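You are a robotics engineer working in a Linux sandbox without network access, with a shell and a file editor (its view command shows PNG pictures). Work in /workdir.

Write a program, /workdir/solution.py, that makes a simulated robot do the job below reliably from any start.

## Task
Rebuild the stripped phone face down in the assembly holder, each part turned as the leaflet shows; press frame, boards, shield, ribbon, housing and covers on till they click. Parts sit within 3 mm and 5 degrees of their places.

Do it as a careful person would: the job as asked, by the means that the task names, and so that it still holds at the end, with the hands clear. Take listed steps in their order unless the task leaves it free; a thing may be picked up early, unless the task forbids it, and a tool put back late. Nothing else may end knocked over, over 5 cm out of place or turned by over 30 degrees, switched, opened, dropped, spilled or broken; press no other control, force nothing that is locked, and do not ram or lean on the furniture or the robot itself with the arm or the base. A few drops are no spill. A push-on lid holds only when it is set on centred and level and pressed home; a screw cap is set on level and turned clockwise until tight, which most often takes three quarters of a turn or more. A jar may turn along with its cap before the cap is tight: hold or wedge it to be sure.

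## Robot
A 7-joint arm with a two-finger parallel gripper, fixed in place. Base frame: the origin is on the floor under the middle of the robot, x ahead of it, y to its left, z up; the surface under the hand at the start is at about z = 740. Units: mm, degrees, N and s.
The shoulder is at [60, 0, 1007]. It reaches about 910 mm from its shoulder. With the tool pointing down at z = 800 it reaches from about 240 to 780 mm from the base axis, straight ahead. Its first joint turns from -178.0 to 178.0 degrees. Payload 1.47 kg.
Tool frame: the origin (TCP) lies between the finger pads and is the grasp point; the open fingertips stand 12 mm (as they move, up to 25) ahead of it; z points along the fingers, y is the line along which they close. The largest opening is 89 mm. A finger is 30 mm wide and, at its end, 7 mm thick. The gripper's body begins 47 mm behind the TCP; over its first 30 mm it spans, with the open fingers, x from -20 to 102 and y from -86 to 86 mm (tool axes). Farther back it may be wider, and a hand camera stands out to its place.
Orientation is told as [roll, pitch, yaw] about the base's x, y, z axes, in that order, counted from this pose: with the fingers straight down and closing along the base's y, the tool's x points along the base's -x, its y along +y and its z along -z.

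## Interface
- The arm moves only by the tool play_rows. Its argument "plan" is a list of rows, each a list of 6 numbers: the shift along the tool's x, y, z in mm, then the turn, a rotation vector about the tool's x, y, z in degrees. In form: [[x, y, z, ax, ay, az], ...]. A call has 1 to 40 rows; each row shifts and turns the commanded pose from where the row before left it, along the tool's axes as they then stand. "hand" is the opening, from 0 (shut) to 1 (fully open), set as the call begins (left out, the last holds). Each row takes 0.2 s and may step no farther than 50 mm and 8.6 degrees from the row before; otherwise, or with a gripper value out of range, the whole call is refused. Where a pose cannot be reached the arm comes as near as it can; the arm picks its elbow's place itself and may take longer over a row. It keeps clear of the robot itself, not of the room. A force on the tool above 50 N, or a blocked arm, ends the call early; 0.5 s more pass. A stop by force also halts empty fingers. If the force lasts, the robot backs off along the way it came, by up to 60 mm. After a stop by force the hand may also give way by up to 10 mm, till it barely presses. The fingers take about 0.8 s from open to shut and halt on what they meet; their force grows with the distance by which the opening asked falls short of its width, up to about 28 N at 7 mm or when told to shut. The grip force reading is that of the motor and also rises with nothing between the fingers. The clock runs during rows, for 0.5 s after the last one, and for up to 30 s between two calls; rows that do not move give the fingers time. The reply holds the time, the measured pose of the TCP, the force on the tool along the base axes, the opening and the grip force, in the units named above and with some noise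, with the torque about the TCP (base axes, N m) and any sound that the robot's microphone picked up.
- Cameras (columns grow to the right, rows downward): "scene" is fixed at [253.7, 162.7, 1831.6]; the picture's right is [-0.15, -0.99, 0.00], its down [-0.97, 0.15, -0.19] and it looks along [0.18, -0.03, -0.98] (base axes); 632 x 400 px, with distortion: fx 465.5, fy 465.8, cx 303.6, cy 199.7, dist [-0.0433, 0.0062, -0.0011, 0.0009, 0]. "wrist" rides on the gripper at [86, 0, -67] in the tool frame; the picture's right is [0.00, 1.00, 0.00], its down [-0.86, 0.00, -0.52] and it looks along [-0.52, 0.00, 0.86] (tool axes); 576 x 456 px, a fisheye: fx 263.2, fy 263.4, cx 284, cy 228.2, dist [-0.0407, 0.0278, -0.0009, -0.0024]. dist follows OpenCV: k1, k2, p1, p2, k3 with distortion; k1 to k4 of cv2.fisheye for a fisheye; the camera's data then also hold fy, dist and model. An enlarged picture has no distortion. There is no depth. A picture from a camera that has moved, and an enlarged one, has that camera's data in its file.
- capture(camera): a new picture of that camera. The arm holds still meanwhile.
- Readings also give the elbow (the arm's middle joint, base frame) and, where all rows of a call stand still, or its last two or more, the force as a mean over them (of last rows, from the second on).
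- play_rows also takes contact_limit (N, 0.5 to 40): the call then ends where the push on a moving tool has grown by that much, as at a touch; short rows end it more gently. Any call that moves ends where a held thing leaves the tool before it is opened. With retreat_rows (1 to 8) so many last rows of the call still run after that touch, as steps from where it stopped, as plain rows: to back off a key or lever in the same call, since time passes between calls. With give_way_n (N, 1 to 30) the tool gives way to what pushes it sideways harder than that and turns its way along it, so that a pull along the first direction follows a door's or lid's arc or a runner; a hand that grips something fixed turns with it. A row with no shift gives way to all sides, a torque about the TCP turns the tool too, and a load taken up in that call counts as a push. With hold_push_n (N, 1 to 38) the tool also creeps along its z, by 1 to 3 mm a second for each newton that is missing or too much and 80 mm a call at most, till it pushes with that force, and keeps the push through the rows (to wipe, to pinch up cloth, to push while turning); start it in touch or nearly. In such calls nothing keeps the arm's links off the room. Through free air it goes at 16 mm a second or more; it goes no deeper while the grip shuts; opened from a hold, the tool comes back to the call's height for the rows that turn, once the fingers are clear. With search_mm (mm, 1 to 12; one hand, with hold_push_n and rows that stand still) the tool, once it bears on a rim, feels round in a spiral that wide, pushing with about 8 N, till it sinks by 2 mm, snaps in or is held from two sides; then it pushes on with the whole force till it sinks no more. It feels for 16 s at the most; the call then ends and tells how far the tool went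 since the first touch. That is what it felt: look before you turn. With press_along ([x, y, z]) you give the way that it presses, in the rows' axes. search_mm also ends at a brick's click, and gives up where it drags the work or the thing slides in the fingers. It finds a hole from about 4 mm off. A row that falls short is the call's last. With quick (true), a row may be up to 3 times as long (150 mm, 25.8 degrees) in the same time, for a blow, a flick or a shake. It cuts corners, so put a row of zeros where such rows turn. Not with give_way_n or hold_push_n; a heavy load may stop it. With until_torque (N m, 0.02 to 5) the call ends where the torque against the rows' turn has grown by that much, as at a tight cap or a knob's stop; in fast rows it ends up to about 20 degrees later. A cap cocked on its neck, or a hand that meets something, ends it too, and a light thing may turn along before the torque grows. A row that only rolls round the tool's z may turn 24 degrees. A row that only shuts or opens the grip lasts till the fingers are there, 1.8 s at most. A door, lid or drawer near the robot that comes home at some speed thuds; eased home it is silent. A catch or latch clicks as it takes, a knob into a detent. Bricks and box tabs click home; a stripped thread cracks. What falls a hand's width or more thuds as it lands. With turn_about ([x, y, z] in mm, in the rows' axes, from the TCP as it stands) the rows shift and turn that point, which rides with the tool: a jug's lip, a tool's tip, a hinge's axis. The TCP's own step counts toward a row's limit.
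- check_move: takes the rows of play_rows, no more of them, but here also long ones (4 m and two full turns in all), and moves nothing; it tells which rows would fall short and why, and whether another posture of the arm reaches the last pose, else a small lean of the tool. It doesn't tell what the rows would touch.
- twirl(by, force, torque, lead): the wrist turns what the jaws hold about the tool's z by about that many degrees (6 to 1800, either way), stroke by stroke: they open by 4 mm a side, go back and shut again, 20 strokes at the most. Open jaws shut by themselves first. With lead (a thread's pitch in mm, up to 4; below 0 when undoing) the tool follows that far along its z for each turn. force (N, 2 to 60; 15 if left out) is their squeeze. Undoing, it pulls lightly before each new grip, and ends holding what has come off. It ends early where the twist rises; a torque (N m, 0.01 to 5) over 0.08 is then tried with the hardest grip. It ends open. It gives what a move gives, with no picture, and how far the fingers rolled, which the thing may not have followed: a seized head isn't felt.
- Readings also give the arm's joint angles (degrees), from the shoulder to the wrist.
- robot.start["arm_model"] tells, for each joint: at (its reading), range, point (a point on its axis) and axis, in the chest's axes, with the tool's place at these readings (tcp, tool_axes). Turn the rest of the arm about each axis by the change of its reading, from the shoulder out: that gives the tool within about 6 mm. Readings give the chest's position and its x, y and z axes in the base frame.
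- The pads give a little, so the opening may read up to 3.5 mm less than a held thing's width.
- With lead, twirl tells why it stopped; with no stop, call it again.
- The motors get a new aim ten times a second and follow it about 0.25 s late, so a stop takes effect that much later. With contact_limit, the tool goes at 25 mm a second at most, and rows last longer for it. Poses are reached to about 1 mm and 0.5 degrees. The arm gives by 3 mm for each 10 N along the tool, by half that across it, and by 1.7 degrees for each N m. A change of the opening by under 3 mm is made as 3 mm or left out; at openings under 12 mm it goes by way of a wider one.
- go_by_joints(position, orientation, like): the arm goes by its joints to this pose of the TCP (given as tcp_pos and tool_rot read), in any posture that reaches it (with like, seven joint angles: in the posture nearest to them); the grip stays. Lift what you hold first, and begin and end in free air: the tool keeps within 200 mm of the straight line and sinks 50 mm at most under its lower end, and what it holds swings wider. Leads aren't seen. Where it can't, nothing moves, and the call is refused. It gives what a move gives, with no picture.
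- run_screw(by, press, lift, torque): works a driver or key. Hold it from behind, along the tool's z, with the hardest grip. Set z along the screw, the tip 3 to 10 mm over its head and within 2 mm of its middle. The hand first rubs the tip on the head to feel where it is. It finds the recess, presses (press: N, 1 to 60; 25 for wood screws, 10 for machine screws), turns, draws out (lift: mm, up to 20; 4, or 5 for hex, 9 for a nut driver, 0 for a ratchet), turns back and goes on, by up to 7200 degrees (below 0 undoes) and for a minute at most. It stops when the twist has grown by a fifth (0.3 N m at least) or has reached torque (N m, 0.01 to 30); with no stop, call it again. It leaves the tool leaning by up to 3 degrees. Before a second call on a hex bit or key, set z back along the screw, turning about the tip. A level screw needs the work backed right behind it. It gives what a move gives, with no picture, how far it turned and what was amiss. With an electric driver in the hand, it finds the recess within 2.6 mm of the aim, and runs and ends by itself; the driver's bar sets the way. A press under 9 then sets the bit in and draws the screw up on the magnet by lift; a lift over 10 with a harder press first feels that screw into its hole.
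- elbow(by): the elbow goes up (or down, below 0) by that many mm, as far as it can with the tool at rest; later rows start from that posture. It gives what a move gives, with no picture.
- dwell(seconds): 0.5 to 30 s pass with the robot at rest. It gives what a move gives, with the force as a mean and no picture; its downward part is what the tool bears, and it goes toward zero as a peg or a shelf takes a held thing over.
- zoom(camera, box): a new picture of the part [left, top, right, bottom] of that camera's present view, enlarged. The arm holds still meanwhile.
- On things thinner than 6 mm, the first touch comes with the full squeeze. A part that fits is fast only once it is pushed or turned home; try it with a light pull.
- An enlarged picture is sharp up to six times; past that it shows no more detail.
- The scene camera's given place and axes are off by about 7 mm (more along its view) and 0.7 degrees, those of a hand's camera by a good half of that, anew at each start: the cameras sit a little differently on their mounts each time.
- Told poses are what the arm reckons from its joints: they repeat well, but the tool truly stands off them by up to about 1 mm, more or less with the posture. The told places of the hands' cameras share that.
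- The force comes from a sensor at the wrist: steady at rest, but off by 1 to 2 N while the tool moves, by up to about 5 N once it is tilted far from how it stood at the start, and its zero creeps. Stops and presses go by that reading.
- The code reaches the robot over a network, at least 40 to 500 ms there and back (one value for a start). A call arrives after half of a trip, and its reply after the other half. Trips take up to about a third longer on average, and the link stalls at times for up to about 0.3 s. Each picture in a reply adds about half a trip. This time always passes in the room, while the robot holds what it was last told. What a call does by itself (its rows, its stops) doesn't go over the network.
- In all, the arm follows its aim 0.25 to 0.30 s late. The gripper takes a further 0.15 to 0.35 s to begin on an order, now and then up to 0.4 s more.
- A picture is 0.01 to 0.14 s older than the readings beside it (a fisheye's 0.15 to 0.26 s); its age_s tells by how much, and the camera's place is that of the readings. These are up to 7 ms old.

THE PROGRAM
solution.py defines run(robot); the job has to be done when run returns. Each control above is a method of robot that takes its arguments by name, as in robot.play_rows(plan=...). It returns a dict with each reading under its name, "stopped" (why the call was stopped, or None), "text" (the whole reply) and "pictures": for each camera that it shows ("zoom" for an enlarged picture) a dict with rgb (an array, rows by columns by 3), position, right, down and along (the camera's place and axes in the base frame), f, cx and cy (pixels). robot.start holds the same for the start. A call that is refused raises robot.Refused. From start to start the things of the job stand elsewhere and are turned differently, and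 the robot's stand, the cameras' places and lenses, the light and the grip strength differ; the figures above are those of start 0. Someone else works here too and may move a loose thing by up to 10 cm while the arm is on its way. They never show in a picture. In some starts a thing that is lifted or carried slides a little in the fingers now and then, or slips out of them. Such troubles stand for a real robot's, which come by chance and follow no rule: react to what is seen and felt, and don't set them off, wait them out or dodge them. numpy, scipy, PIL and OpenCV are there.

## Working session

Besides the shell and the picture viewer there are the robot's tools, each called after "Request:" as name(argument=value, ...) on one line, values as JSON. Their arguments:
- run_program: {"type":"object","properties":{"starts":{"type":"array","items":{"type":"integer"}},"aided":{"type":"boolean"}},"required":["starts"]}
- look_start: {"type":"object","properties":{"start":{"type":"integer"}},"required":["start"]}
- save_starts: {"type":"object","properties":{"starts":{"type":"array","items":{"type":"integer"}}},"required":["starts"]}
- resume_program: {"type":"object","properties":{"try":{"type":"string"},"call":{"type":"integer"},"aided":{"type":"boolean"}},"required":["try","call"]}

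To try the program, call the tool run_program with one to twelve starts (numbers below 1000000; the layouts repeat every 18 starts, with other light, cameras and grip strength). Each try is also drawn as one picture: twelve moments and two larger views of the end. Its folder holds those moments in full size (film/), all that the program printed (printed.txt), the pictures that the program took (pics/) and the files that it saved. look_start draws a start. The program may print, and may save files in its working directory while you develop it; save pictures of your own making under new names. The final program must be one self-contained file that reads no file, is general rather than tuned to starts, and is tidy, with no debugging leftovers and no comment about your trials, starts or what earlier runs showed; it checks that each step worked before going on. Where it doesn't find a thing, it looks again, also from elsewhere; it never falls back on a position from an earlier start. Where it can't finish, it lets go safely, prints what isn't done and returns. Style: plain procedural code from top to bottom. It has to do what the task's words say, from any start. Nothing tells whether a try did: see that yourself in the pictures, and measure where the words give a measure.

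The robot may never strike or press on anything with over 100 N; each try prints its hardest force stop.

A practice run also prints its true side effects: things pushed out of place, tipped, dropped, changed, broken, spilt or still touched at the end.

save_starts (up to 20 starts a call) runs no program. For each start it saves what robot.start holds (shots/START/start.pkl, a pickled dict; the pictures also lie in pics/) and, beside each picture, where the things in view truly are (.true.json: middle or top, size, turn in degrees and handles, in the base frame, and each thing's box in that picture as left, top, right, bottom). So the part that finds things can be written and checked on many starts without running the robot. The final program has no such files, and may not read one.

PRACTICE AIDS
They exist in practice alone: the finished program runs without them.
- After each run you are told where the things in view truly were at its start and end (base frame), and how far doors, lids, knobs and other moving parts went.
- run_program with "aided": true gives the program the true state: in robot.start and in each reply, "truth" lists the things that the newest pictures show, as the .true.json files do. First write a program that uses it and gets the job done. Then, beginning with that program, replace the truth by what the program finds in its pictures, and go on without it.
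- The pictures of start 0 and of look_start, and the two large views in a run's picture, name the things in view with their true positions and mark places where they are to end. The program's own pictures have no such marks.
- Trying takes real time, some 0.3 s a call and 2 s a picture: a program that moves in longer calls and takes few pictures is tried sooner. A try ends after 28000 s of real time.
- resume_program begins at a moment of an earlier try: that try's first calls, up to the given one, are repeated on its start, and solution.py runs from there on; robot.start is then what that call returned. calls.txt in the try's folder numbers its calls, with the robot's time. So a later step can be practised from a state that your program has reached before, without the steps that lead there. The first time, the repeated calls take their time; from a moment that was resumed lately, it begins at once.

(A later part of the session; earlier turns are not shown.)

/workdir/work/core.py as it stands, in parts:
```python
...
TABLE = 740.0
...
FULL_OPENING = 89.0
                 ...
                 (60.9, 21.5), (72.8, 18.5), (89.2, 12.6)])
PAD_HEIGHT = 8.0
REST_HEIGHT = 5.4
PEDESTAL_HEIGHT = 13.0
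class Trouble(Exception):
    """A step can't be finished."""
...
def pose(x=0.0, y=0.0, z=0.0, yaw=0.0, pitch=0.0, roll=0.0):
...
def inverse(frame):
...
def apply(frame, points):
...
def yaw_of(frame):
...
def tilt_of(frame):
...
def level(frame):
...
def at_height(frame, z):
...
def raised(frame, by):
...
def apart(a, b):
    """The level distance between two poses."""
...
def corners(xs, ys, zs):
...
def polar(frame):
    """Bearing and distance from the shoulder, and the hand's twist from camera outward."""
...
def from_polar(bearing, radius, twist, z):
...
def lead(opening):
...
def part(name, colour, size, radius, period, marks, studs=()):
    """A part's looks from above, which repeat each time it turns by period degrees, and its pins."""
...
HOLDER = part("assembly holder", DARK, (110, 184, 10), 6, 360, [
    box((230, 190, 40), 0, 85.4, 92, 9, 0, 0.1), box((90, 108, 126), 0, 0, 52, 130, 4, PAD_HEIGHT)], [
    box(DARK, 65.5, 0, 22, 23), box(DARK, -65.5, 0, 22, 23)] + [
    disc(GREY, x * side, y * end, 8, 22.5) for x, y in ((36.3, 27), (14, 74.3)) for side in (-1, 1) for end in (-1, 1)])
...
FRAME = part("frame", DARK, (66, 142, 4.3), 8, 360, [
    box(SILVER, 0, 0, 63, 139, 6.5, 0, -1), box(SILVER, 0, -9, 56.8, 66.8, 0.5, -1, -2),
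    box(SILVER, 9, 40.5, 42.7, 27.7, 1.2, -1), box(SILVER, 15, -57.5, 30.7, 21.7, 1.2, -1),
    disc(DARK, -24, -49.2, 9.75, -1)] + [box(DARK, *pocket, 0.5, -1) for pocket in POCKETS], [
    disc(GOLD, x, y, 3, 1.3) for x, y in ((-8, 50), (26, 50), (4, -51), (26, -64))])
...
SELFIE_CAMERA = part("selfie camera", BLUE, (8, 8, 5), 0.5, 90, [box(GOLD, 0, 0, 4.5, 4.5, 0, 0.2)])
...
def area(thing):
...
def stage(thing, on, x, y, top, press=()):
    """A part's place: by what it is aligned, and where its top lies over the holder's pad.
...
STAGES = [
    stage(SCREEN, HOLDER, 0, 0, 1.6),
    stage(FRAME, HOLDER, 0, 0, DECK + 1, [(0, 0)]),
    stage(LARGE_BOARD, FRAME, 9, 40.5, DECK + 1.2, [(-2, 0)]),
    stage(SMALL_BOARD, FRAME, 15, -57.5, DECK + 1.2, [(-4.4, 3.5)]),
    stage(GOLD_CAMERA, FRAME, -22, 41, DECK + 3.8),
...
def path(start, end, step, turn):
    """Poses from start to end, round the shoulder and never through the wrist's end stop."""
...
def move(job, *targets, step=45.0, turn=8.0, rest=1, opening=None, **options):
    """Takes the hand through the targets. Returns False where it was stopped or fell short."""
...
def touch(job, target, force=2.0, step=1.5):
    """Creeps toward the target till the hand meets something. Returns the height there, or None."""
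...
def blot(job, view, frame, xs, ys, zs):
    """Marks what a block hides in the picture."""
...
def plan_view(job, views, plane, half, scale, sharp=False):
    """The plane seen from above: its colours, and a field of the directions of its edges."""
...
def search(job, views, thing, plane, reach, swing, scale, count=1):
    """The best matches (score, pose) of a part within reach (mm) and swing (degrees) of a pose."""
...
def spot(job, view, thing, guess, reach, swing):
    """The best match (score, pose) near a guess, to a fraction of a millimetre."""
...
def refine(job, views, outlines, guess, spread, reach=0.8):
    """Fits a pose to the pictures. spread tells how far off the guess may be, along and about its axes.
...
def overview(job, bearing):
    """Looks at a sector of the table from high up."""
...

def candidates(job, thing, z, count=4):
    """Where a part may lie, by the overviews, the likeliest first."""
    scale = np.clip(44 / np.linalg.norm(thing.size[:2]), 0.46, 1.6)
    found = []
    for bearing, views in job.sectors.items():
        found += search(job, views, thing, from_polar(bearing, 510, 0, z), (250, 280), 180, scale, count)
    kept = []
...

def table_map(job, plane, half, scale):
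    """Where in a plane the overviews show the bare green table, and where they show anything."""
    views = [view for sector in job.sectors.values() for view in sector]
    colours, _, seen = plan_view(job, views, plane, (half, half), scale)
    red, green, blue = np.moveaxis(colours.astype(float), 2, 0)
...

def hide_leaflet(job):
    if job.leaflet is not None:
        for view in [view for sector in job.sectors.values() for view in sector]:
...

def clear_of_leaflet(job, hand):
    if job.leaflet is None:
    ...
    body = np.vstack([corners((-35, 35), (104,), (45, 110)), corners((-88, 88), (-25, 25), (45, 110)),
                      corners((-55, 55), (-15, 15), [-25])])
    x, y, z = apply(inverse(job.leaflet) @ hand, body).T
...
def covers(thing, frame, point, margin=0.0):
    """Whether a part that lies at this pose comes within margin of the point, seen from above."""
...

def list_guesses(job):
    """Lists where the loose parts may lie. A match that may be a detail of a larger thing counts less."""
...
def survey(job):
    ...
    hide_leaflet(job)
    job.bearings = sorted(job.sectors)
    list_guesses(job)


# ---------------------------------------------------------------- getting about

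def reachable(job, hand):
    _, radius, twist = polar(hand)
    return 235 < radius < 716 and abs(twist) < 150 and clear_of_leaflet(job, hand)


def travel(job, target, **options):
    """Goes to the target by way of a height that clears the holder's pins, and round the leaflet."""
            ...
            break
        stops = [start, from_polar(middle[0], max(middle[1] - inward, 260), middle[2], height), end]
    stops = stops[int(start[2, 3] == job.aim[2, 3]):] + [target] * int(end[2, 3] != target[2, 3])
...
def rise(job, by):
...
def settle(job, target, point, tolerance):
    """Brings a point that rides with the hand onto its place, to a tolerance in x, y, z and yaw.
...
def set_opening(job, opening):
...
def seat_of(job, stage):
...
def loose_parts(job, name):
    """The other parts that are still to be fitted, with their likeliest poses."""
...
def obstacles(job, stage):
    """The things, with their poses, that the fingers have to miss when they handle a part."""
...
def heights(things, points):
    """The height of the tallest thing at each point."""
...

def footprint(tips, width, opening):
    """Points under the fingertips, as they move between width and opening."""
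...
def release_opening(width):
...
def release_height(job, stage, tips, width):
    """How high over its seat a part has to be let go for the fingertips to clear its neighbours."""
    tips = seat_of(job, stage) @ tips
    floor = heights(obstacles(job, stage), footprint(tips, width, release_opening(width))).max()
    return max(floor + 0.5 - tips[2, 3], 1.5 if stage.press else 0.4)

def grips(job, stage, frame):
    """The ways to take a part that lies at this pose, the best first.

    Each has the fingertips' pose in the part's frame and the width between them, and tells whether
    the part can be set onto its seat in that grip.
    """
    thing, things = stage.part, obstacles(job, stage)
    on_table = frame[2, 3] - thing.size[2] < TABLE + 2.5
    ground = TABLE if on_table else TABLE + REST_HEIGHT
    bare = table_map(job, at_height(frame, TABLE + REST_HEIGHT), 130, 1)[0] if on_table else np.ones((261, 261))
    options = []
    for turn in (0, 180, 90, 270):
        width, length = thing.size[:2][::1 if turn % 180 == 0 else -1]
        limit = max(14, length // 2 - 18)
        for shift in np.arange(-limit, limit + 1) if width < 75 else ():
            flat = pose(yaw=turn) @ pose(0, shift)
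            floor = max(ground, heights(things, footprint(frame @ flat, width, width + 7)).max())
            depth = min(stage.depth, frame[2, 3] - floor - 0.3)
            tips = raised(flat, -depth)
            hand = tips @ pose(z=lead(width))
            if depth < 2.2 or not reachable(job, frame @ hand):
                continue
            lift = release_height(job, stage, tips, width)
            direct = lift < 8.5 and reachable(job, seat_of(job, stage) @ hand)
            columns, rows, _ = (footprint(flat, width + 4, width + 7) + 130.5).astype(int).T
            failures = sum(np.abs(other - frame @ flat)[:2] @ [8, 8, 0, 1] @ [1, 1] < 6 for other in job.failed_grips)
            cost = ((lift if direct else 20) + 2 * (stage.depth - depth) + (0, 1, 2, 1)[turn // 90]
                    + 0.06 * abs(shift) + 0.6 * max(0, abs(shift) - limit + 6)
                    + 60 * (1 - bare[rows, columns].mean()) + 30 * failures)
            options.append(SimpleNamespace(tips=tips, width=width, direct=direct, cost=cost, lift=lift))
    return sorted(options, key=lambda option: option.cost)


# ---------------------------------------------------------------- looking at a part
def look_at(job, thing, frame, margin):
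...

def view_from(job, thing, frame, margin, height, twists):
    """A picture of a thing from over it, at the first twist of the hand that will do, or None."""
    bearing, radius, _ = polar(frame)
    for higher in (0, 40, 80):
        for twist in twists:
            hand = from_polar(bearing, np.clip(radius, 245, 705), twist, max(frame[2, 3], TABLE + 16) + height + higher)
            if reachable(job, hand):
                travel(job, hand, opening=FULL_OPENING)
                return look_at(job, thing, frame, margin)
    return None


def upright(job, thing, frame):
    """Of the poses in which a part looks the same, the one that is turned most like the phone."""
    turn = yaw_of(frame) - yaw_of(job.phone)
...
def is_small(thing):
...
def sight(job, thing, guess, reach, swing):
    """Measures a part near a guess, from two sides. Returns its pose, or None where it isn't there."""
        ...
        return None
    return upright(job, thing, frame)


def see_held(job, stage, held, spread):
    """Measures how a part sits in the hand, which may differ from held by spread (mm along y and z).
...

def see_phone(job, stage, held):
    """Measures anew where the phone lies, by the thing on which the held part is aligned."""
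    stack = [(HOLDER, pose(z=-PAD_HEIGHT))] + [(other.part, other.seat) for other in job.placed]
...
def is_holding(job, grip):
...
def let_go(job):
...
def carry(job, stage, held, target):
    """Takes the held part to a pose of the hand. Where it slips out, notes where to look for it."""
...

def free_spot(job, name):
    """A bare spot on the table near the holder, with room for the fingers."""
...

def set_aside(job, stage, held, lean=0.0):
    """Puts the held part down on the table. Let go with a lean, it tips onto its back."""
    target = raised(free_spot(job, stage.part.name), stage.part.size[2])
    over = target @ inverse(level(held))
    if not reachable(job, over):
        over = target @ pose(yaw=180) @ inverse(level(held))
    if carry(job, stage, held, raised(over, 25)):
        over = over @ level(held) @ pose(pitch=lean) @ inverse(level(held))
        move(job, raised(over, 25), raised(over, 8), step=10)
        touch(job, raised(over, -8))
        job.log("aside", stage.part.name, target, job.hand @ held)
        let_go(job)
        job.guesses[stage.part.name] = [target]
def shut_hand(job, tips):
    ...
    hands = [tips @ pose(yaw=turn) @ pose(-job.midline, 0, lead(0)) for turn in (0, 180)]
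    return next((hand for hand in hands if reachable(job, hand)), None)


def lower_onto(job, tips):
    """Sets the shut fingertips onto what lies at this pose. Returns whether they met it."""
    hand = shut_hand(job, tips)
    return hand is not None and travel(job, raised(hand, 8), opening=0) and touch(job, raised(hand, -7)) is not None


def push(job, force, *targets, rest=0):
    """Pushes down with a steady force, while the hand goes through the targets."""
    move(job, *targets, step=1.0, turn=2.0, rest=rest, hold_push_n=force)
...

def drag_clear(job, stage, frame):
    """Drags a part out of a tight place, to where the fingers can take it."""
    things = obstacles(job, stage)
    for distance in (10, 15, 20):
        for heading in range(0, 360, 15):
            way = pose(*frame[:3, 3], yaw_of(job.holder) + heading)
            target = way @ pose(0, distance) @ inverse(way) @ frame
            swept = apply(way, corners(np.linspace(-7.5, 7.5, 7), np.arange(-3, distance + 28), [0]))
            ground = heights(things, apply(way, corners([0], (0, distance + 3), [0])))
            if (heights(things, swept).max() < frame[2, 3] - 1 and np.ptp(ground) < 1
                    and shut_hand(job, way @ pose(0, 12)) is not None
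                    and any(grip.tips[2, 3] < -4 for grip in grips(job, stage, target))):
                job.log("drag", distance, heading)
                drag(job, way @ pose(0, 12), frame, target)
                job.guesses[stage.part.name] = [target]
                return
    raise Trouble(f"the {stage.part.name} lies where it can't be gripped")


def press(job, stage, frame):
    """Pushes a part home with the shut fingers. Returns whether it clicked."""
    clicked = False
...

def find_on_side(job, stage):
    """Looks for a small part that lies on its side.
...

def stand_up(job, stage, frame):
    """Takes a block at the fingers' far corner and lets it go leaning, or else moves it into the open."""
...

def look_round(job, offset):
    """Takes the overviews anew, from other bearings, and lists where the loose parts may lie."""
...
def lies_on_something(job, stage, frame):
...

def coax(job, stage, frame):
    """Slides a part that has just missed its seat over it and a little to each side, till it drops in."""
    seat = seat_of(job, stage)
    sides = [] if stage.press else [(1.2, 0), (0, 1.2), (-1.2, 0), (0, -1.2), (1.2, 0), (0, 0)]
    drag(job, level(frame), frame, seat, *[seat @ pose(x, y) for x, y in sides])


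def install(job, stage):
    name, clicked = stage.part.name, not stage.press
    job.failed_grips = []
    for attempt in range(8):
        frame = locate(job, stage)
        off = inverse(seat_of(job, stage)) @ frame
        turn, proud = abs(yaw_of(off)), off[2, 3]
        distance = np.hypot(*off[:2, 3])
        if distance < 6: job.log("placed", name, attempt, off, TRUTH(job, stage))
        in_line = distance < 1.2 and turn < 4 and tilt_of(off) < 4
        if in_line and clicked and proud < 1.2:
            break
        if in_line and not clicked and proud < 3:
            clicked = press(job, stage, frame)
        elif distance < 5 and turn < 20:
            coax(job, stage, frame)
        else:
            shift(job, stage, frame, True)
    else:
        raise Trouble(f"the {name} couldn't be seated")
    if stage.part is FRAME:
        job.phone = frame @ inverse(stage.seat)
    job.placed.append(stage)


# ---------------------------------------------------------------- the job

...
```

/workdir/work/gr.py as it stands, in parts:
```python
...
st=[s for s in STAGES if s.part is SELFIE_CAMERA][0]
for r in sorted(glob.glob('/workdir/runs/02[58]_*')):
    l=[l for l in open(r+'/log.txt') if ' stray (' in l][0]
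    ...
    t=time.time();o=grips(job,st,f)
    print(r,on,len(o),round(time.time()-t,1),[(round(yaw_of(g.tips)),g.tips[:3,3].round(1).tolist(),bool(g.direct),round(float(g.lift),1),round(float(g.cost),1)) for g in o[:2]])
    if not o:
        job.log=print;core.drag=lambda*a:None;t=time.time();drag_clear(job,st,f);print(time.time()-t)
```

```bash
cd /workdir/work; cp -r ../src src_v3; cat > e1.py <<'EOF'
from ed import *
sub("PAD_HEIGHT = 8.0\n","KNUCKLE_HEIGHT = 8.5\nPAD_HEIGHT = 8.0\n")
func("reachable",'''
def reachable(job, hand):
    _, radius, twist = polar(hand)
    wrist = polar(hand @ pose(z=190))[1]
    return min(radius, wrist) > 215 and wrist < 716 and abs(twist) < 150 and clear_of_leaflet(job, hand)
''')
sub("from_polar(middle[0], max(middle[1] - inward, 260), middle[2], height)","from_polar(middle[0], np.clip(middle[1] - inward, 260, 690), middle[2], height)")
func("footprint",'''
def footprint(tips, width, opening, length=31):
    """Points under the fingertips, as they move between width and opening."""
    across = np.arange(width / 2 - 0.2, opening / 2 + 8, 0.7)
    return apply(tips, corners(np.r_[-across, across], np.linspace(-length / 2, length / 2, 27), [0]))


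def floor_under(things, tips, width, opening):
    """How low the fingertips can go before they, or the knuckles beside them, meet something."""
    knuckles = heights(things, footprint(tips, width + 14, opening + 20, 26)).max()
    return max(heights(things, footprint(tips, width, opening)).max(), knuckles - KNUCKLE_HEIGHT)
''')
sub("floor = heights(obstacles(job, stage), footprint(tips, width, release_opening(width))).max()","floor = floor_under(obstacles(job, stage), tips, width, release_opening(width))")
func("grips",'''
def grips(job, stage, frame):
    """The ways to take a part that lies at this pose, the best first.

    Each has the fingertips' pose in the part's frame and the width between them, and tells whether
    the part can be set onto its seat in that grip. A leaning hand reaches farther.
    """
    thing, things = stage.part, obstacles(job, stage)
    on_table = frame[2, 3] - thing.size[2] < TABLE + 2.5
    ground = TABLE if on_table else TABLE + REST_HEIGHT
    bare = table_map(job, at_height(frame, TABLE + REST_HEIGHT), 130, 1)[0] if on_table else np.ones((261, 261))
    options = []
    for turn in (0, 180, 90, 270):
        width, length = thing.size[:2][::1 if turn % 180 == 0 else -1]
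        limit = max(14, length // 2 - 18)
        stances = [(shift, 0) for shift in np.arange(-limit, limit + 1)] + [(13, 20), (13, 35), (13, 45)]
        for shift, lean in stances if width < 75 else ():
            flat = pose(yaw=turn) @ pose(0, shift)
            depth = min(stage.depth, frame[2, 3] - max(ground, floor_under(things, frame @ flat, width, width + 7)) - 0.3)
            tips = flat @ pose(0, -15, -depth, pitch=lean) @ pose(0, 15)
            hand = tips @ pose(z=lead(width))
            if depth < 2.2 or not reachable(job, frame @ hand):
                continue
            lift = release_height(job, stage, tips, width)
            direct = lean == 0 and lift < 8.5 and reachable(job, seat_of(job, stage) @ hand)
            columns, rows, _ = (footprint(flat, width + 4, width + 7) + 130.5).astype(int).T
            failures = sum(np.abs(other - frame @ tips)[:2] @ [8, 8, 0, 1] @ [1, 1] < 6 for other in job.failed_grips)
            cost = ((lift if direct else 20) + 2 * (stage.depth - depth) + (0, 1, 2, 1)[turn // 90] + lean
                    + 0.06 * abs(shift) + 0.6 * max(0, abs(shift) - limit + 6)
                    + 60 * (1 - bare[rows, columns].mean()) + 30 * failures)
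            options.append(SimpleNamespace(tips=tips, width=width, depth=depth, direct=direct, cost=cost))
    return sorted(options, key=lambda option: option.cost)
''')
func("view_from",'''
def view_from(job, thing, frame, margin, height, twists):
    """A picture of a thing from over it, at the first twist of the hand that will do, or None."""
    bearing, radius, _ = polar(frame)
    foot = from_polar(bearing, max(radius, 245), 0, max(frame[2, 3], TABLE + 16))
    foot = foot @ pose(pitch=np.clip((radius - 690) / 4, 0, 35))
    for higher in (0, 40, 80):
        for twist in twists:
            hand = foot @ pose(z=height + higher, yaw=twist)
            if reachable(job, hand):
                travel(job, hand, opening=FULL_OPENING)
                return look_at(job, thing, frame, margin)
    return None
''')
sub('''    return upright(job, thing, frame)


def see_held''','''    job.views = views
    return upright(job, thing, frame)


def see_held''')
func("see_phone",'''
def fit_phone(job, stage, views, place):
    """Measures anew where the phone lies, by the thing on which a part (now at place) is aligned."""
    stack = [(HOLDER, pose(z=-PAD_HEIGHT))] + [(other.part, other.seat) for other in job.placed]
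    first = [thing.name for thing, _ in stack].index(stage.on.name)
    for thing, frame in [(thing, job.phone @ seat) for thing, seat in stack[first + 1:]] + [(stage.part, place)]:
        half = thing.size[:2] / 2 + 0.9
        for view in views:
            blot(job, view, frame, (-half[0], half[0]), (-half[1], half[1]), (-thing.size[2], 0.3))
    guess, spread = job.phone @ stack[first][1], (1, 1, 0.02, 0.02, 0.02, 0.3)
    fits = [refine(job, views, stage.on.outlines, guess @ pose(*start), spread)
            for start in corners((0, -1.2, 1.2), (0, -1.2, 1.2), [0])]
    frame, share = max(fits, key=lambda fit: fit[1] - 0.02 * apart(fit[0], guess))
    before = seat_of(job, stage)
    if share > 0.4:
        job.phone = frame @ inverse(stack[first][1])
    job.log("base", stage.on.name, fits[0][1], share, inverse(before) @ seat_of(job, stage), views=views, frame=frame, thing=stage.on)
''')
sub('''    see_phone(job, stage, held)
''','''    view = look_at(job, stage.part, seat_of(job, stage), 30 if between_pins else 22)
    fit_phone(job, stage, [view], view.hand @ held)
''')
func("pick",'''
def reach_down(job, hand, grip):
    """Lowers the open fingers round a part. Returns the hand's pose there, or None where they can't."""
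    tips = (hand @ pose(z=-lead(grip.width)))[2, 3]
    if not travel(job, raised(hand, max(8 + grip.depth, TABLE + 34 - tips)), opening=grip.width + 7):
        return None
    stop = touch(job, hand, 2.0, 3.0)
    short = 0.0 if stop is None else max(0.0, stop + 0.5 - hand[2, 3])
    if short: job.log("SHORT", short, grip.depth)
    if grip.depth - short < 2.0 or not settle(job, raised(hand, short), (0, 0, -lead(grip.width)), (0.7, 0.9, 0.25, 9)):
        return None
    return at_height(hand, job.hand[2, 3])


def pick(job, stage, frame, grip):
    """Takes a part by its sides. Returns its pose in the hand's frame, or None."""
    job.log("grip", grip.tips, grip.direct, grip.cost)
    hand = reach_down(job, frame @ grip.tips @ pose(-job.midline, 0, lead(grip.width)), grip)
    if hand is not None:
        set_opening(job, max(grip.width - 12, 0))
        job.log("gripped", job.opening, job.reply["finger_force"], job.reply["ft_force"])
        held = inverse(hand) @ frame if is_holding(job, grip) else None
        if held is not None and grip.direct:
            held = see_held(job, stage, held, (3, 0.05))
        if held is not None:
            job.grip = grip
            if abs(frame[2, 3] - stage.part.size[2] - TABLE - PEDESTAL_HEIGHT) < 1.5 and not lies_on_something(job, stage, frame):
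                job.pedestals.append((stage.part, at_height(frame, TABLE + PEDESTAL_HEIGHT)))
            return held
        set_opening(job, grip.width + 7)
    job.log("NOPICK", job.reply["stopped"])
    job.failed_grips.append(frame @ grip.tips)
    rise(job, 15)
    return None
''')
func("free_spot",'''
def free_spot(job, thing, hand):
    """A pose for a part on the bare table near the holder that the hand, placed like this to it, can reach."""
    half, scale = 400, 0.25
    plane = at_height(level(job.holder), TABLE)
    bare, _ = table_map(job, plane, half, scale)
    room = cv2.distanceTransform(np.pad(bare, 1).astype(np.uint8), cv2.DIST_L2, 5)[1:-1, 1:-1] / scale
    room -= np.linalg.norm(thing.size[:2]) / 2
    rows, columns = np.nonzero(room > 9)
    x, y = columns / scale - half, rows / scale - half
    for index in np.argsort(np.hypot(x, y) - 20 * np.minimum(room[rows, columns], 35)):
        place = plane @ pose(x[index], y[index], thing.size[2])
        if (280 < polar(place)[1] < 660 and all(apart(place, other) > 45 for _, other in loose_parts(job, thing.name))
                and all(reachable(job, place @ pose(z=20, yaw=turn)) for turn in (-70, 0, 70))):
            for turn in (0, 90, -90, 180):
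                if reachable(job, place @ pose(yaw=turn) @ hand):
                    return place @ pose(yaw=turn)
    raise Trouble("there is no room on the table")
''')
func("set_aside",'''
def set_aside(job, stage, held, lean=0.0):
    """Puts the held part down on the table. Let go with a lean, it tips onto its back."""
    hand = pose(pitch=lean) @ inverse(held)
    target = free_spot(job, stage.part, hand)
    if carry(job, stage, held, raised(target @ inverse(held), 30)):
        move(job, raised(target @ hand, 30), raised(target @ hand, 8), step=10)
        touch(job, raised(target @ hand, -8))
        job.log("aside", stage.part.name, target, job.hand @ held)
        let_go(job)
        job.guesses[stage.part.name] = [target]
''')
func("lower_onto",'''
def lower_onto(job, tips):
    """Sets the shut fingertips onto what lies at this pose. Returns whether they met it."""
    hand = shut_hand(job, tips)
    if hand is None or not travel(job, raised(hand, max(8, TABLE + 34 - tips[2, 3])), opening=0):
        return False
    return touch(job, raised(hand, -7)) is not None
''')
func("drag",'''
def drag(job, tips, start, end):
    """Drags a part from one pose to another, under the shut fingertips."""
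    if lower_onto(job, tips):
        job.log("touched", job.hand[2, 3] - lead(job.opening) - tips[2, 3])
        push(job, 3.0, at_height(level(end), start[2, 3]) @ inverse(level(start)) @ job.aim)
        job.log("dragged", job.hand[2, 3] - lead(job.opening) - tips[2, 3], job.reply["ft_force"])
    rise(job, 15)
''')
func("drag_clear",'''
def drag_clear(job, stage, frame):
    """Drags a part out of a tight place, to where the fingers can take it."""
    things, options = obstacles(job, stage), []
    for distance in (16, 12, 8, 22):
        for heading in range(0, 360, 15):
            way = pose(*frame[:3, 3], yaw_of(job.holder) + heading)
            target = way @ pose(0, distance) @ inverse(way) @ frame
            fingers = heights(things, apply(way, corners(np.arange(-7.5, 8), np.arange(-2, distance + 29), [0])))
            knuckles = heights(things, apply(way, corners(np.arange(-18, 19), np.arange(2, 26), [0])))
            ground = heights(things, apply(way, corners([0], (0, distance + 3), [0])))
            if (fingers.max() < frame[2, 3] - 1 and np.ptp(ground) < 1 and shut_hand(job, way @ pose(0, 13)) is not None
                    and any(grip.depth > 4 for grip in grips(job, stage, target))):
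                options.append(((knuckles > frame[2, 3] + KNUCKLE_HEIGHT).sum() + 3 * abs(distance - 16), way, target))
                job.log("drag?", distance, heading, options[-1][0])
    if not options:
        raise Trouble(f"the {stage.part.name} lies where it can't be gripped")
    _, way, target = min(options, key=lambda option: option[0])
    drag(job, way @ pose(0, 13), frame, target)
    job.guesses[stage.part.name] = [target]
''')
func("coax",'''
def coax(job, stage, frame):
    """Slides a part that has just missed its seat onto it; one that is tilted, toward its low side."""
    seat, foot = seat_of(job, stage), frame @ pose(z=-stage.part.size[2])
    way = seat[:2, 3] - foot[:2, 3]
    if tilt_of(frame) > 4:
        way += 1.5 * frame[:2, 2] / np.linalg.norm(frame[:2, 2])
    way *= 1 + 0.6 / max(np.linalg.norm(way), 0.3)
    job.log("coax", way)
    drag(job, level(frame), frame, pose(*(frame[:2, 3] + way), 0, yaw_of(seat)))
''')
func("install",'''
def install(job, stage):
    name, clicked = stage.part.name, not stage.press
    job.failed_grips = []
    for attempt in range(10):
        frame = locate(job, stage)
        if apart(frame, seat_of(job, stage)) < 6:
            fit_phone(job, stage, job.views, frame)
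        off = inverse(seat_of(job, stage)) @ frame
        distance, turn, proud = np.hypot(*off[:2, 3]), abs(yaw_of(off)), off[2, 3]
        if distance < 6: job.log("placed", name, attempt, off, TRUTH(job, stage))
        in_line = distance < 1.2 and turn < 4 and tilt_of(off) < 4
        if in_line and clicked and proud < 1.2:
            break
        if in_line and not clicked and proud < 3:
            clicked = press(job, stage, frame)
        elif distance < 5 and turn < 20 and not (attempt == 4 and grips(job, stage, level(frame))):
            coax(job, stage, frame)
        else:
            shift(job, stage, frame, True)
    else:
        raise Trouble(f"the {name} couldn't be seated")
    if stage.part is FRAME:
        job.phone = frame @ inverse(stage.seat)
    job.placed.append(stage)
''')
func("list_guesses",'''
def list_guesses(job, thing, matches):
    """Notes where a part may lie. A match that may be a detail of a larger thing counts less."""
    larger = [(HOLDER, job.holder)] + [pair for pair in loose_parts(job, thing.name) if area(pair[0]) > area(thing)]
    matches = [(score * (0.6 if any(covers(*other, frame[:3, 3]) for other in larger) else 1.0), frame)
               for score, frame in matches]
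    matches.sort(key=lambda match: -match[0])
    job.scores[thing.name] = matches[0][0] if matches else 0.0
    job.guesses[thing.name] = [frame for score, frame in matches[:4] if score > max(0.15, 0.35 * matches[0][0])]
    job.log("guesses", thing.name, [(round(float(s), 2), *f[:2, 3].round().tolist(), round(yaw_of(f))) for s, f in matches[:4]])
''')
sub('''    job.bearings = sorted(job.sectors)
    list_guesses(job)
''','''    job.bearings = sorted(job.sectors)
    for thing in sorted((stage.part for stage in STAGES), key=area, reverse=True):
        list_guesses(job, thing, candidates(job, thing, TABLE + PEDESTAL_HEIGHT + thing.size[2], 6))
''')
sub('''def candidates(job, thing, z, count=4):
    """Where a part may lie, by the overviews, the likeliest first."""
    scale = np.clip(44 / np.linalg.norm(thing.size[:2]), 0.46, 1.6)
''','''def search_scale(thing):
    return np.clip(44 / np.linalg.norm(thing.size[:2]), 0.46, 1.6)


def candidates(job, thing, z, count):
    """Where a part may lie, by the overviews, the likeliest first."""
''')
sub("(250, 280), 180, scale, count)","(250, 280), 180, search_scale(thing), count)")
func("hide_leaflet",'''
def hide_leaflet(job, views):
    for view in views if job.leaflet is not None else ():
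        blot(job, view, job.leaflet, (-215, 215), (8, 305), [0])
''')
sub('''    hide_leaflet(job)
    job.bearings''','''    hide_leaflet(job, overviews(job))
    job.bearings''')
sub('''def table_map(job, plane, half, scale):
    """Where in a plane the overviews show the bare green table, and where they show anything."""
    views = [view for sector in job.sectors.values() for view in sector]
    colours, _, seen = plan_view(job, views, plane''','''def overviews(job):
    return [view for sector in job.sectors.values() for view in sector]


def table_map(job, plane, half, scale):
    """Where in a plane the overviews show the bare green table, and where they show anything."""
    colours, _, seen = plan_view(job, overviews(job), plane''')
func("look_round",'''
def look_near(job, thing):
    """Looks for a part round the place where it was last seen."""
    matches = []
    for last in job.guesses[thing.name][:1]:
        plane = at_height(level(last), TABLE + 5 + thing.size[2])
        view = view_from(job, thing, plane, 125, 190, (0, 70, -70, 110, -110))
        if view is not None:
            hide_leaflet(job, [view])
            matches = search(job, [view], thing, plane, 125, 180, search_scale(thing), 3)
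    list_guesses(job, thing, matches)


def look_round(job, thing, offset):
    """Looks for a part in new overviews, taken from other bearings."""
    job.sectors = {}
    for bearing in job.bearings:
        overview(job, bearing + offset)
    hide_leaflet(job, overviews(job))
    list_guesses(job, thing, candidates(job, thing, TABLE + 9 + thing.size[2], 6))
''')
func("locate",'''
def check_guesses(job, thing):
    """The pose of a part at the first of its likely places that bears a close look, or None."""
    for guess in job.guesses[thing.name]:
        frame = sight(job, thing, guess, 22, 25)
        if frame is not None:
            job.guesses[thing.name] = [frame]
            return frame
    return None


def locate(job, stage):
    """Finds a part where it was last seen or near there, or else looks over the table anew."""
    thing = stage.part
    for offset in (12, -14, 5, -22, 18):
        frame = check_guesses(job, thing)
        if frame is None:
            look_near(job, thing)
            frame = check_guesses(job, thing)
        if frame is None:
            look_round(job, thing, offset)
            frame = check_guesses(job, thing)
        if frame is not None:
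            return frame
        job.guesses[thing.name] = []
        if is_small(thing):
            turn_up(job, stage)
    raise Trouble(f"the {thing.name} wasn't found")
''')
func("find_on_side",'''
def way_up(job, thing, frame, turn):
    """Of a block's two poses, the one in which the part's top faces along y, or None."""
    for way in (level(frame), level(frame) @ pose(yaw=180)):
        face = way @ pose(0, thing.size[2] / 2, -thing.size[1 - turn // 90] / 2, pitch=-90) @ pose(yaw=turn)
        view = view_from(job, thing, face, 6, 25, polar(way)[2] + np.array([0, 35, -35]))
        if view: job.log("face", spot(job, view, thing, face, 1.8, 3)[0], way, views=[view], frame=face, thing=thing)
        if view and spot(job, view, thing, face, 1.8, 3)[0] > 0.4:
            return way
    return None


def turn_up(job, stage):
    """Looks for a small part that lies on its side, and stands it up."""
    thing = stage.part
    for turn in range(0, max(thing.period, 90), 90):
        width, length = thing.size[:2][::1 if turn == 0 else -1]
        block = part(thing.name, thing.outlines[0].colour, (width, thing.size[2], length), 0.3, 180, [])
        for score, guess in candidates(job, block, TABLE + length, 2):
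            job.log("side?", score, guess)
            for _ in range(5 if score > 0.3 else 0):
                frame = sight(job, block, guess, 14, 25)
                frame = None if frame is None else way_up(job, thing, frame, turn)
                if frame is None:
                    break
                job.guesses[thing.name] = [frame]
                if tip_over(job, SimpleNamespace(**{**vars(stage), "part": block}), frame):
                    return
                guess = job.guesses[thing.name][0]
''')
func("stand_up",'''
def tip_over(job, stage, frame):
    """Takes a block at the fingers' near corner and lets it go leaning, or else moves it into the open.

    Returns whether it was tipped.
    """
    options = grips(job, stage, frame)
    if not options:
        drag_clear(job, stage, frame)
        return False
    corner = [grip for grip in options if grip.tips[1, 1] > 0.99 and grip.tips[1, 3] > 12.5 and grip.cost < options[0].cost + 8]
    grip = corner[0] if corner else options[0]
    grip.direct = False
    held = pick(job, stage, frame, grip)
    if held is not None:
        set_aside(job, stage, held, 55.0 if corner else 0.0)
    return held is not None and bool(corner)
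''')
EOF
python3 e1.py; cd ..; work/mk.sh work/t_log.py work/t_first.py; sed -i 's/round(float(g.lift),1),//' work/gr.py; python3 work/gr.py 2>&1 | cut -c1-200
```

```text
025_start1 True 0 0.6 []
drag? 16 150 50
drag? 16 165 62
drag? 16 180 69
drag? 12 150 62
drag? 12 165 74
drag? 12 180 81
5.2637012004852295
025_start10 False 41 0.8 [(0, [0.0, -8.0, -3.1], True, 11.3), (0, [0.0, -9.0, -3.1], True, 12.0)]
025_start11 False 93 1.2 [(0, [0.0, -8.0, -4.3], True, 10.1), (0, [0.0, -9.0, -4.3], True, 10.8)]
025_start12 False 0 0.5 []
drag? 16 210 0
drag? 12 210 12
drag? 8 210 24
drag? 22 210 18
3.475922107696533
025_start13 False 21 1.3 [(90, [-7.0, 0.0, -5.2], False, 24.1), (-90, [-7.0, 0.0, -5.2], False, 24.1)]
025_start3 True 96 1.1 [(0, [0.0, -8.0, -5.5], True, 2.8), (0, [0.0, -9.0, -5.5], True, 3.5)]
025_start4 True 94 0.9 [(0, [0.0, -8.0, -4.6], True, 4.7), (0, [0.0, -9.0, -4.6], True, 5.3)]
025_start5 False 128 2.0 [(0, [0.0, -8.0, -5.1], True, 17.8), (0, [0.0, -9.0, -5.1], True, 20.2)]
025_start6 False 111 1.4 [(0, [0.0, -8.0, -5.3], True, 10.0), (0, [0.0, -9.0, -5.3], True, 10.7)]
025_start7 True 128 0.9 [(0, [0.0, -8.0, -5.3], True, 3.2), (0, [0.0, -9.0, -5.3], True, 3.9)]
025_start8 True 128 0.8 [(0, [0.0, -8.0, -4.7], True, 4.5), (0, [0.0, -9.0, -4.7], True, 5.1)]
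025_start9 False 77 1.5 [(0, [0.0, -8.0, -2.9], True, 12.8), (0, [0.0, -9.0, -2.9], True, 13.5)]
028_start14 False 33 0.7 [(180, [0.0, 0.0, -4.7], False, 25.5), (180, [0.0, 1.0, -4.7], False, 25.6)]
028_start15 True 31 0.7 [(90, [1.0, -0.0, -4.9], False, 24.3), (-90, [1.0, -0.0, -4.9], False, 24.3)]
028_start16 True 0 0.7 []
Traceback (most recent call last):
  File "/workdir/work/gr.py", line 15, in <module>
    job.log=print;core.drag=lambda*a:None;t=time.time();drag_clear(job,st,f);print(time.time()-t)
                                                        ~~~~~~~~~~^^^^^^^^^^
  File "/workdir/work/core.py", line 1187, in drag_clear
    raise Trouble(f"the {stage.part.name} lies where it can't be gripped")
core.Trouble: the selfie camera lies where it can't be gripped
```

```bash
cd /workdir/work; cat > e2.py <<'EOF'
from ed import *
sub('''            knuckles = heights(things, apply(way, corners(np.arange(-18, 19), np.arange(2, 26), [0])))
''','')
sub('''            ground = heights(things, apply(way, corners([0], (0, distance + 3), [0])))
''','''            knuckles = corners(np.arange(-18, 19), np.arange(26), [0])
            hindered = knuckles[heights(things, apply(way, knuckles)) > frame[2, 3] + KNUCKLE_HEIGHT, 1].max(initial=0)
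            ground = heights(things, apply(way, corners([0], (0, distance + 3), [0])))
''')
sub("options.append(((knuckles > frame[2, 3] + KNUCKLE_HEIGHT).sum() + 3 * abs(distance - 16), way, target))","options.append((hindered + 0.5 * abs(distance - 16), way, target))")
EOF
python3 e2.py; cd ..; work/mk.sh; cat > work/d1.py <<'EOF'
import sys;sys.path.insert(0,'/workdir/work')
from ov import *
import core,re
st=[s for s in STAGES if s.part is SELFIE_CAMERA][0]
r='025_start12'
l=[l for l in open('/workdir/runs/'+r+'/log.txt') if ' stray (' in l][0];print(l)
x,y,z,yaw=map(float,re.search(r'\((\S+) (\S+) (\S+) \| (\S+)',l).groups())
job=loadjob(r);job.pedestals=[];job.failed_grips=[];job.placed=[]
f=upright(job,SELFIE_CAMERA,pose(x,y,z,yaw));print(polar(f),fmt(job.leaflet),apply(inverse(job.leaflet),f[:3,3]))
for turn in (0,90,180,270):
  for lean in (0,20,35,45):
    h=f@pose(yaw=turn)@pose(0,13)@pose(0,-15,-4.7,pitch=lean)@pose(0,15,25)
    print(turn,lean,np.round(polar(h)),round(polar(h@pose(z=190))[1]),clear_of_leaflet(job,h))
EOF
python3 work/d1.py; grep -E "selfie|grip" runs/029_start12/log.txt | head -30 | cut -c1-160
```

```text
  39    88 stray (673.46 380.70 745.04 | -89.02 | 0.0 0.0) (80.96 98.22 -4.73 | -44.00 | 0.0 0.0) False

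(np.float64(31.82284300083387), np.float64(721.9873001653145), np.float64(-30.842843000833852)) (691.28 437.42 740.00 | -51.52 | 60.0 0.0) [ 33.32 -20.26  45.17]
0 0 [ 31. 733. -30.] 733 False
0 20 [ 32. 725. -31.] 670 False
0 35 [ 32. 719. -31.] 628 False
0 45 [ 32. 714. -31.] 603 False
90 0 [ 33. 729.  58.] 729 False
90 20 [ 32. 724.  59.] 693 False
90 35 [ 32. 720.  59.] 671 False
90 45 [ 31. 717.  60.] 660 False
180 0 [ 32. 711. 149.] 711 True
180 20 [ 32. 719. 149.] 775 False
180 35 [ 32. 725. 149.] 821 False
180 45 [ 31. 730. 150.] 848 False
270 0 [  31.  715. -120.] 715 False
270 20 [  32.  720. -121.] 755 False
270 35 [  32.  724. -121.] 786 False
270 45 [  32.  727. -121.] 805 False
  35    52 guesses selfie camera [(0.77, 669.0, 377.0, -86), (0.2, 591.0, 320.0, -52), (0.18, 491.0, 418.0, -43), (0.14, 615.0, 276.0, -52)]
  39    90 grip (0.00 0.00 -8.00 | 0.00 | 0.0 0.0) True 0.40 0.40
  46   106 gripped 66.10 27.90 [-0.1, 0.3, 0.4]
  63   139 grip (0.00 0.00 -8.00 | 0.00 | 0.0 0.0) True 3.90 3.90
  71   157 gripped 66.10 28.20 [0.0, 0.2, 0.4]
 100   218 grip (0.00 7.00 -6.50 | 0.00 | 0.0 0.0) True 6.82 7.24
 103   226 gripped 42.00 27.70 [-0.1, 0.2, 0.2]
 134   285 grip (0.00 0.00 -6.50 | 0.00 | 0.0 0.0) True 6.77 6.77
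 137   293 gripped 30.10 27.40 [-0.4, 0.2, -0.1]
 164   345 grip (0.00 6.00 -6.50 | 0.00 | 0.0 0.0) True 5.51 5.87
 167   352 gripped 11.20 27.30 [-0.2, 0.0, 0.0]
 194   396 grip (0.00 -4.00 -6.50 | 0.00 | 0.0 0.0) True 5.52 5.76
 198   405 gripped 14.00 27.60 [-0.3, 0.4, 0.1]
 226   451 grip (0.00 8.00 -6.50 | 0.00 | 0.0 0.0) True 5.12 5.60
 229   460 gripped 16.10 28.50 [-1.0, 0.5, 0.0]
 247   488 spot selfie camera 0.74 (674.58 387.37 758.00 | -86.13 | 0.0 0.0)
 249   492 spot selfie camera 0.00 (663.02 388.58 758.00 | -93.27 | 0.0 0.0)
 269   508 guesses selfie camera [(0.78, 746.0, 318.0, -95), (0.15, 594.0, 315.0, -39), (0.15, 521.0, 303.0, -40), (0.15, 507.0, 320.0, -39)]
 271   546 spot selfie camera 0.83 (754.10 324.71 758.00 | -1.25 | 0.0 0.0)
 273   550 spot selfie camera 0.68 (746.92 331.14 758.00 | 1.25 | 0.0 0.0)
 273   550 sight selfie camera 1.00 (750.80 325.71 745.28 | 0.36 | 0.0 -0.0) 1.00 (750.80 325.71 745.29 | 0.39 | 0.2 -0.2) #40
 273   550 FAIL ^^^^^^^^^^^^^^^^^^   File "solution.py", line 1246, in shift     return drag_clear(job, stage, level(frame))   File "solution.py", line 1157, in
 277   559 grip (0.00 0.00 -6.50 | 0.00 | 0.0 0.0) True 5.08 5.08
 281   568 gripped 8.80 27.60 [-0.4, 0.0, -0.5]
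 306   616 grip (0.00 7.00 -6.50 | 0.00 | 0.0 0.0) True 4.80 5.22
 309   624 gripped 16.80 28.00 [-0.4, -0.5, 0.1]
 333   663 grip (0.00 7.00 -6.50 | 0.00 | 0.0 0.0) True 7.50 7.92
 336   672 gripped 6.60 27.70 [-0.5, 0.0, 0.1]
 361   714 grip (0.00 3.00 -6.50 | 0.00 | 0.0 0.0) True 5.10 5.28
 368   730 gripped 56.00 28.20 [-0.4, -0.2, 0.3]
```

```bash
cd /workdir/work; cat > e3.py <<'EOF'
from ed import *
sub("def clear_of_leaflet(job, hand):","def clear_of_leaflet(job, hand, opening=FULL_OPENING):")
sub("corners((-55, 55), (-15, 15), [-25])])","corners((-opening / 2 - 10, opening / 2 + 10), (-15, 15), [-25])])")
sub("def reachable(job, hand):","def reachable(job, hand, opening=FULL_OPENING):")
sub("abs(twist) < 150 and clear_of_leaflet(job, hand)","abs(twist) < 150 and clear_of_leaflet(job, hand, opening)")
sub("not reachable(job, frame @ hand):","not reachable(job, frame @ hand, width + 7):")
sub("for hand in hands if reachable(job, hand))","for hand in hands if reachable(job, hand, 0))")
EOF
python3 e3.py; cd ..; work/mk.sh work/t_log.py work/t_first.py; sed -i "s/02\[58\]_\*/025_start1*/" work/gr.py; python3 work/gr.py 2>&1 | cut -c1-200
```

```text
025_start1 True 0 0.5 []
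drag? 16 150 14.0
drag? 16 165 11.0
drag? 16 180 7.0
drag? 12 150 16.0
drag? 12 165 13.0
drag? 12 180 9.0
5.171640396118164
025_start10 False 41 0.8 [(0, [0.0, -8.0, -3.1], True, 11.3), (0, [0.0, -9.0, -3.1], True, 12.0)]
025_start11 False 93 1.2 [(0, [0.0, -8.0, -4.3], True, 10.1), (0, [0.0, -9.0, -4.3], True, 10.8)]
025_start12 False 9 0.6 [(180, [-0.0, -7.0, -4.7], False, 25.9), (180, [-0.0, -8.0, -4.7], False, 26.0)]
025_start13 False 21 1.3 [(90, [-7.0, 0.0, -5.2], False, 24.1), (-90, [-7.0, 0.0, -5.2], False, 24.1)]
```

Request:
run_program(starts=[16,12,1], aided=true)

```text
start 16: the program ran to its end; ended at 4214 s after 1725 calls; force stops 0; side effects: none; picture: runs/031_start16/film.png
truly, at the start (base frame, mm): copper backed screen middle [451.0, 295.0, 754.0], turned -121.0 degrees; large camera module middle [557.0, 182.0, 756.0], turned -92.0 degrees; gold camera module middle [556.0, 139.0, 756.0], turned -92.0 degrees; red ear speaker middle [514.0, 140.0, 755.0], turned -92.0 degrees; round vibration motor middle [473.0, 185.0, 755.0], turned -92.0 degrees; black loudspeaker middle [431.0, 187.0, 756.0], turned -92.0 degrees; yellow headphone jack middle [472.0, 141.0, 756.0], turned -92.0 degrees; white pouch battery middle [436.0, -117.0, 755.0], turned -90.0 degrees; pocketed middle frame middle [504.0, 381.0, 756.0], turned -121.0 degrees; large teal circuit board middle [577.0, -99.0, 754.0], turned -90.0 degrees; small teal port board middle [527.0, -99.0, 755.0], turned -90.0 degrees; silver shield can middle [430.0, 143.0, 754.0], turned -92.0 degrees; orange ribbon link middle [555.0, -143.0, 753.0], turned -90.0 degrees; black inner housing middle [462.0, -244.0, 752.0], turned -123.0 degrees; steel blue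 back plate middle [408.0, -328.0, 754.0], turned -123.0 degrees; twin lens cover middle [385.0, 166.0, 755.0], turned -92.0 degrees
truly, at the end (base frame, mm): copper backed screen middle [497.0, 25.0, 759.0], turned -90.0 degrees; blue selfie camera middle [365.0, 65.0, 744.0], turned 0.0 degrees; pocketed middle frame middle [497.0, 25.0, 763.0], turned -90.0 degrees; black inner housing middle [497.0, 25.0, 767.0], turned -90.0 degrees; steel blue back plate middle [497.0, 25.0, 770.0], turned -90.0 degrees; twin lens cover middle [547.0, 47.0, 771.0], turned -90.0 degrees; small parts rest middle [473.0, 163.0, 746.0], turned -92.0 degrees; circuit rest middle [497.0, -117.0, 746.0], turned -90.0 degrees; phone rebuild leaflet middle [772.0, 109.0, 873.0], turned -80.0 degrees; wide parts rest middle [477.0, 338.0, 746.0], turned -121.0 degrees; wide parts rest middle [435.0, -286.0, 746.0], turned -123.0 degrees

start 12: the program ran to its end; ended at 1195 s after 583 calls; force stops 0; side effects: none; picture: runs/031_start12/film.png
truly, at the start (base frame, mm): copper backed screen middle [385.0, 610.0, 754.0], turned -10.0 degrees; large camera module middle [491.0, 537.0, 756.0], turned -43.0 degrees; gold camera module middle [523.0, 508.0, 756.0], turned -43.0 degrees; red ear speaker middle [495.0, 477.0, 755.0], turned -43.0 degrees; black loudspeaker middle [406.0, 445.0, 756.0], turned -43.0 degrees; yellow headphone jack middle [466.0, 446.0, 756.0], turned -43.0 degrees; white pouch battery middle [563.0, 206.0, 755.0], turned -51.0 degrees; pocketed middle frame middle [287.0, 626.0, 756.0], turned -10.0 degrees; large teal circuit board middle [661.0, 309.0, 754.0], turned -51.0 degrees; small teal port board middle [622.0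, 278.0, 755.0], turned -51.0 degrees; silver shield can middle [438.0, 415.0, 754.0], turned -43.0 degrees; orange ribbon link middle [672.0, 261.0, 753.0], turned -51.0 degrees; black inner housing middle [689.0, 118.0, 752.0], turned -65.0 degrees; steel blue back plate middle [730.0, 27.0, 754.0], turned -65.0 degrees; twin lens cover middle [391.0, 396.0, 755.0], turned -43.0 degrees; circuit rest middle [610.0, 245.0, 746.0], turned -51.0 degrees
truly, at the end (base frame, mm): copper backed screen middle [546.0, 369.0, 759.0], turned -45.0 degrees; pocketed middle frame middle [546.0, 369.0, 763.0], turned -45.0 degrees; black inner housing middle [546.0, 369.0, 767.0], turned -45.0 degrees; steel blue back plate middle [546.0, 369.0, 770.0], turned -45.0 degrees; twin lens cover middle [566.0, 420.0, 771.0], turned -45.0 degrees; small parts rest middle [450.0, 461.0, 746.0], turned -43.0 degrees; circuit rest middle [610.0, 245.0, 746.0], turned -51.0 degrees; phone rebuild leaflet middle [764.0, 500.0, 873.0], turned -51.0 degrees; wide parts rest middle [336.0, 618.0, 746.0], turned -10.0 degrees; wide parts rest middle [709.0, 73.0, 746.0], turned -65.0 degrees

start 1: the program ran to its end; ended at 1758 s after 863 calls; force stops 0; side effects: none; picture: runs/031_start1/film.png
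truly, at the start (base frame, mm): copper backed screen middle [530.0, 261.0, 754.0], turned -94.0 degrees; large camera module middle [437.0, 166.0, 756.0], turned -76.0 degrees; gold camera module middle [447.0, 124.0, 756.0], turned -76.0 degrees; blue selfie camera middle [376.0, -27.0, 753.0], turned -85.0 degrees; red ear speaker middle [406.0, 114.0, 755.0], turned -76.0 degrees; round vibration motor middle [355.0, 147.0, 755.0], turned -76.0 degrees; black loudspeaker middle [314.0, 137.0, 756.0], turned -76.0 degrees; yellow headphone jack middle [365.0, 104.0, 756.0], turned -76.0 degrees; white pouch battery middle [379.0, -163.0, 755.0], turned -77.0 degrees; pocketed middle frame middle [537.0, 361.0, 756.0], turned -94.0 degrees; large teal circuit board middle [513.0, -114.0, 754.0], turned -77.0 degrees; small teal port board middle [464.0, -125.0, 755.0], turned -77.0 degrees; silver shield can middle [325.0, 94.0, 754.0], turned -76.0 degrees; orange ribbon link middle [501.0, -162.0, 753.0], turned -77.0 degrees; black inner housing middle [467.0, -274.0, 752.0], turned -96.0 degrees; steel blue back plate middle [457.0, -373.0, 754.0], turned -96.0 degrees
truly, at the end (base frame, mm): copper backed screen middle [447.0, -24.0, 759.0], turned -90.0 degrees; pocketed middle frame middle [447.0, -24.0, 763.0], turned -90.0 degrees; black inner housing middle [447.0, -25.0, 767.0], turned -90.0 degrees; steel blue back plate middle [447.0, -25.0, 770.0], turned -90.0 degrees; twin lens cover middle [497.0, -2.0, 771.0], turned -89.0 degrees; circuit rest middle [439.0, -149.0, 746.0], turned -77.0 degrees; small parts rest middle [360.0, 125.0, 746.0], turned -76.0 degrees; phone rebuild leaflet middle [706.0, -47.0, 873.0], turned -95.0 degrees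; wide parts rest middle [533.0, 311.0, 746.0], turned -94.0 degrees; wide parts rest middle [462.0, -323.0, 746.0], turned -96.0 degrees
```

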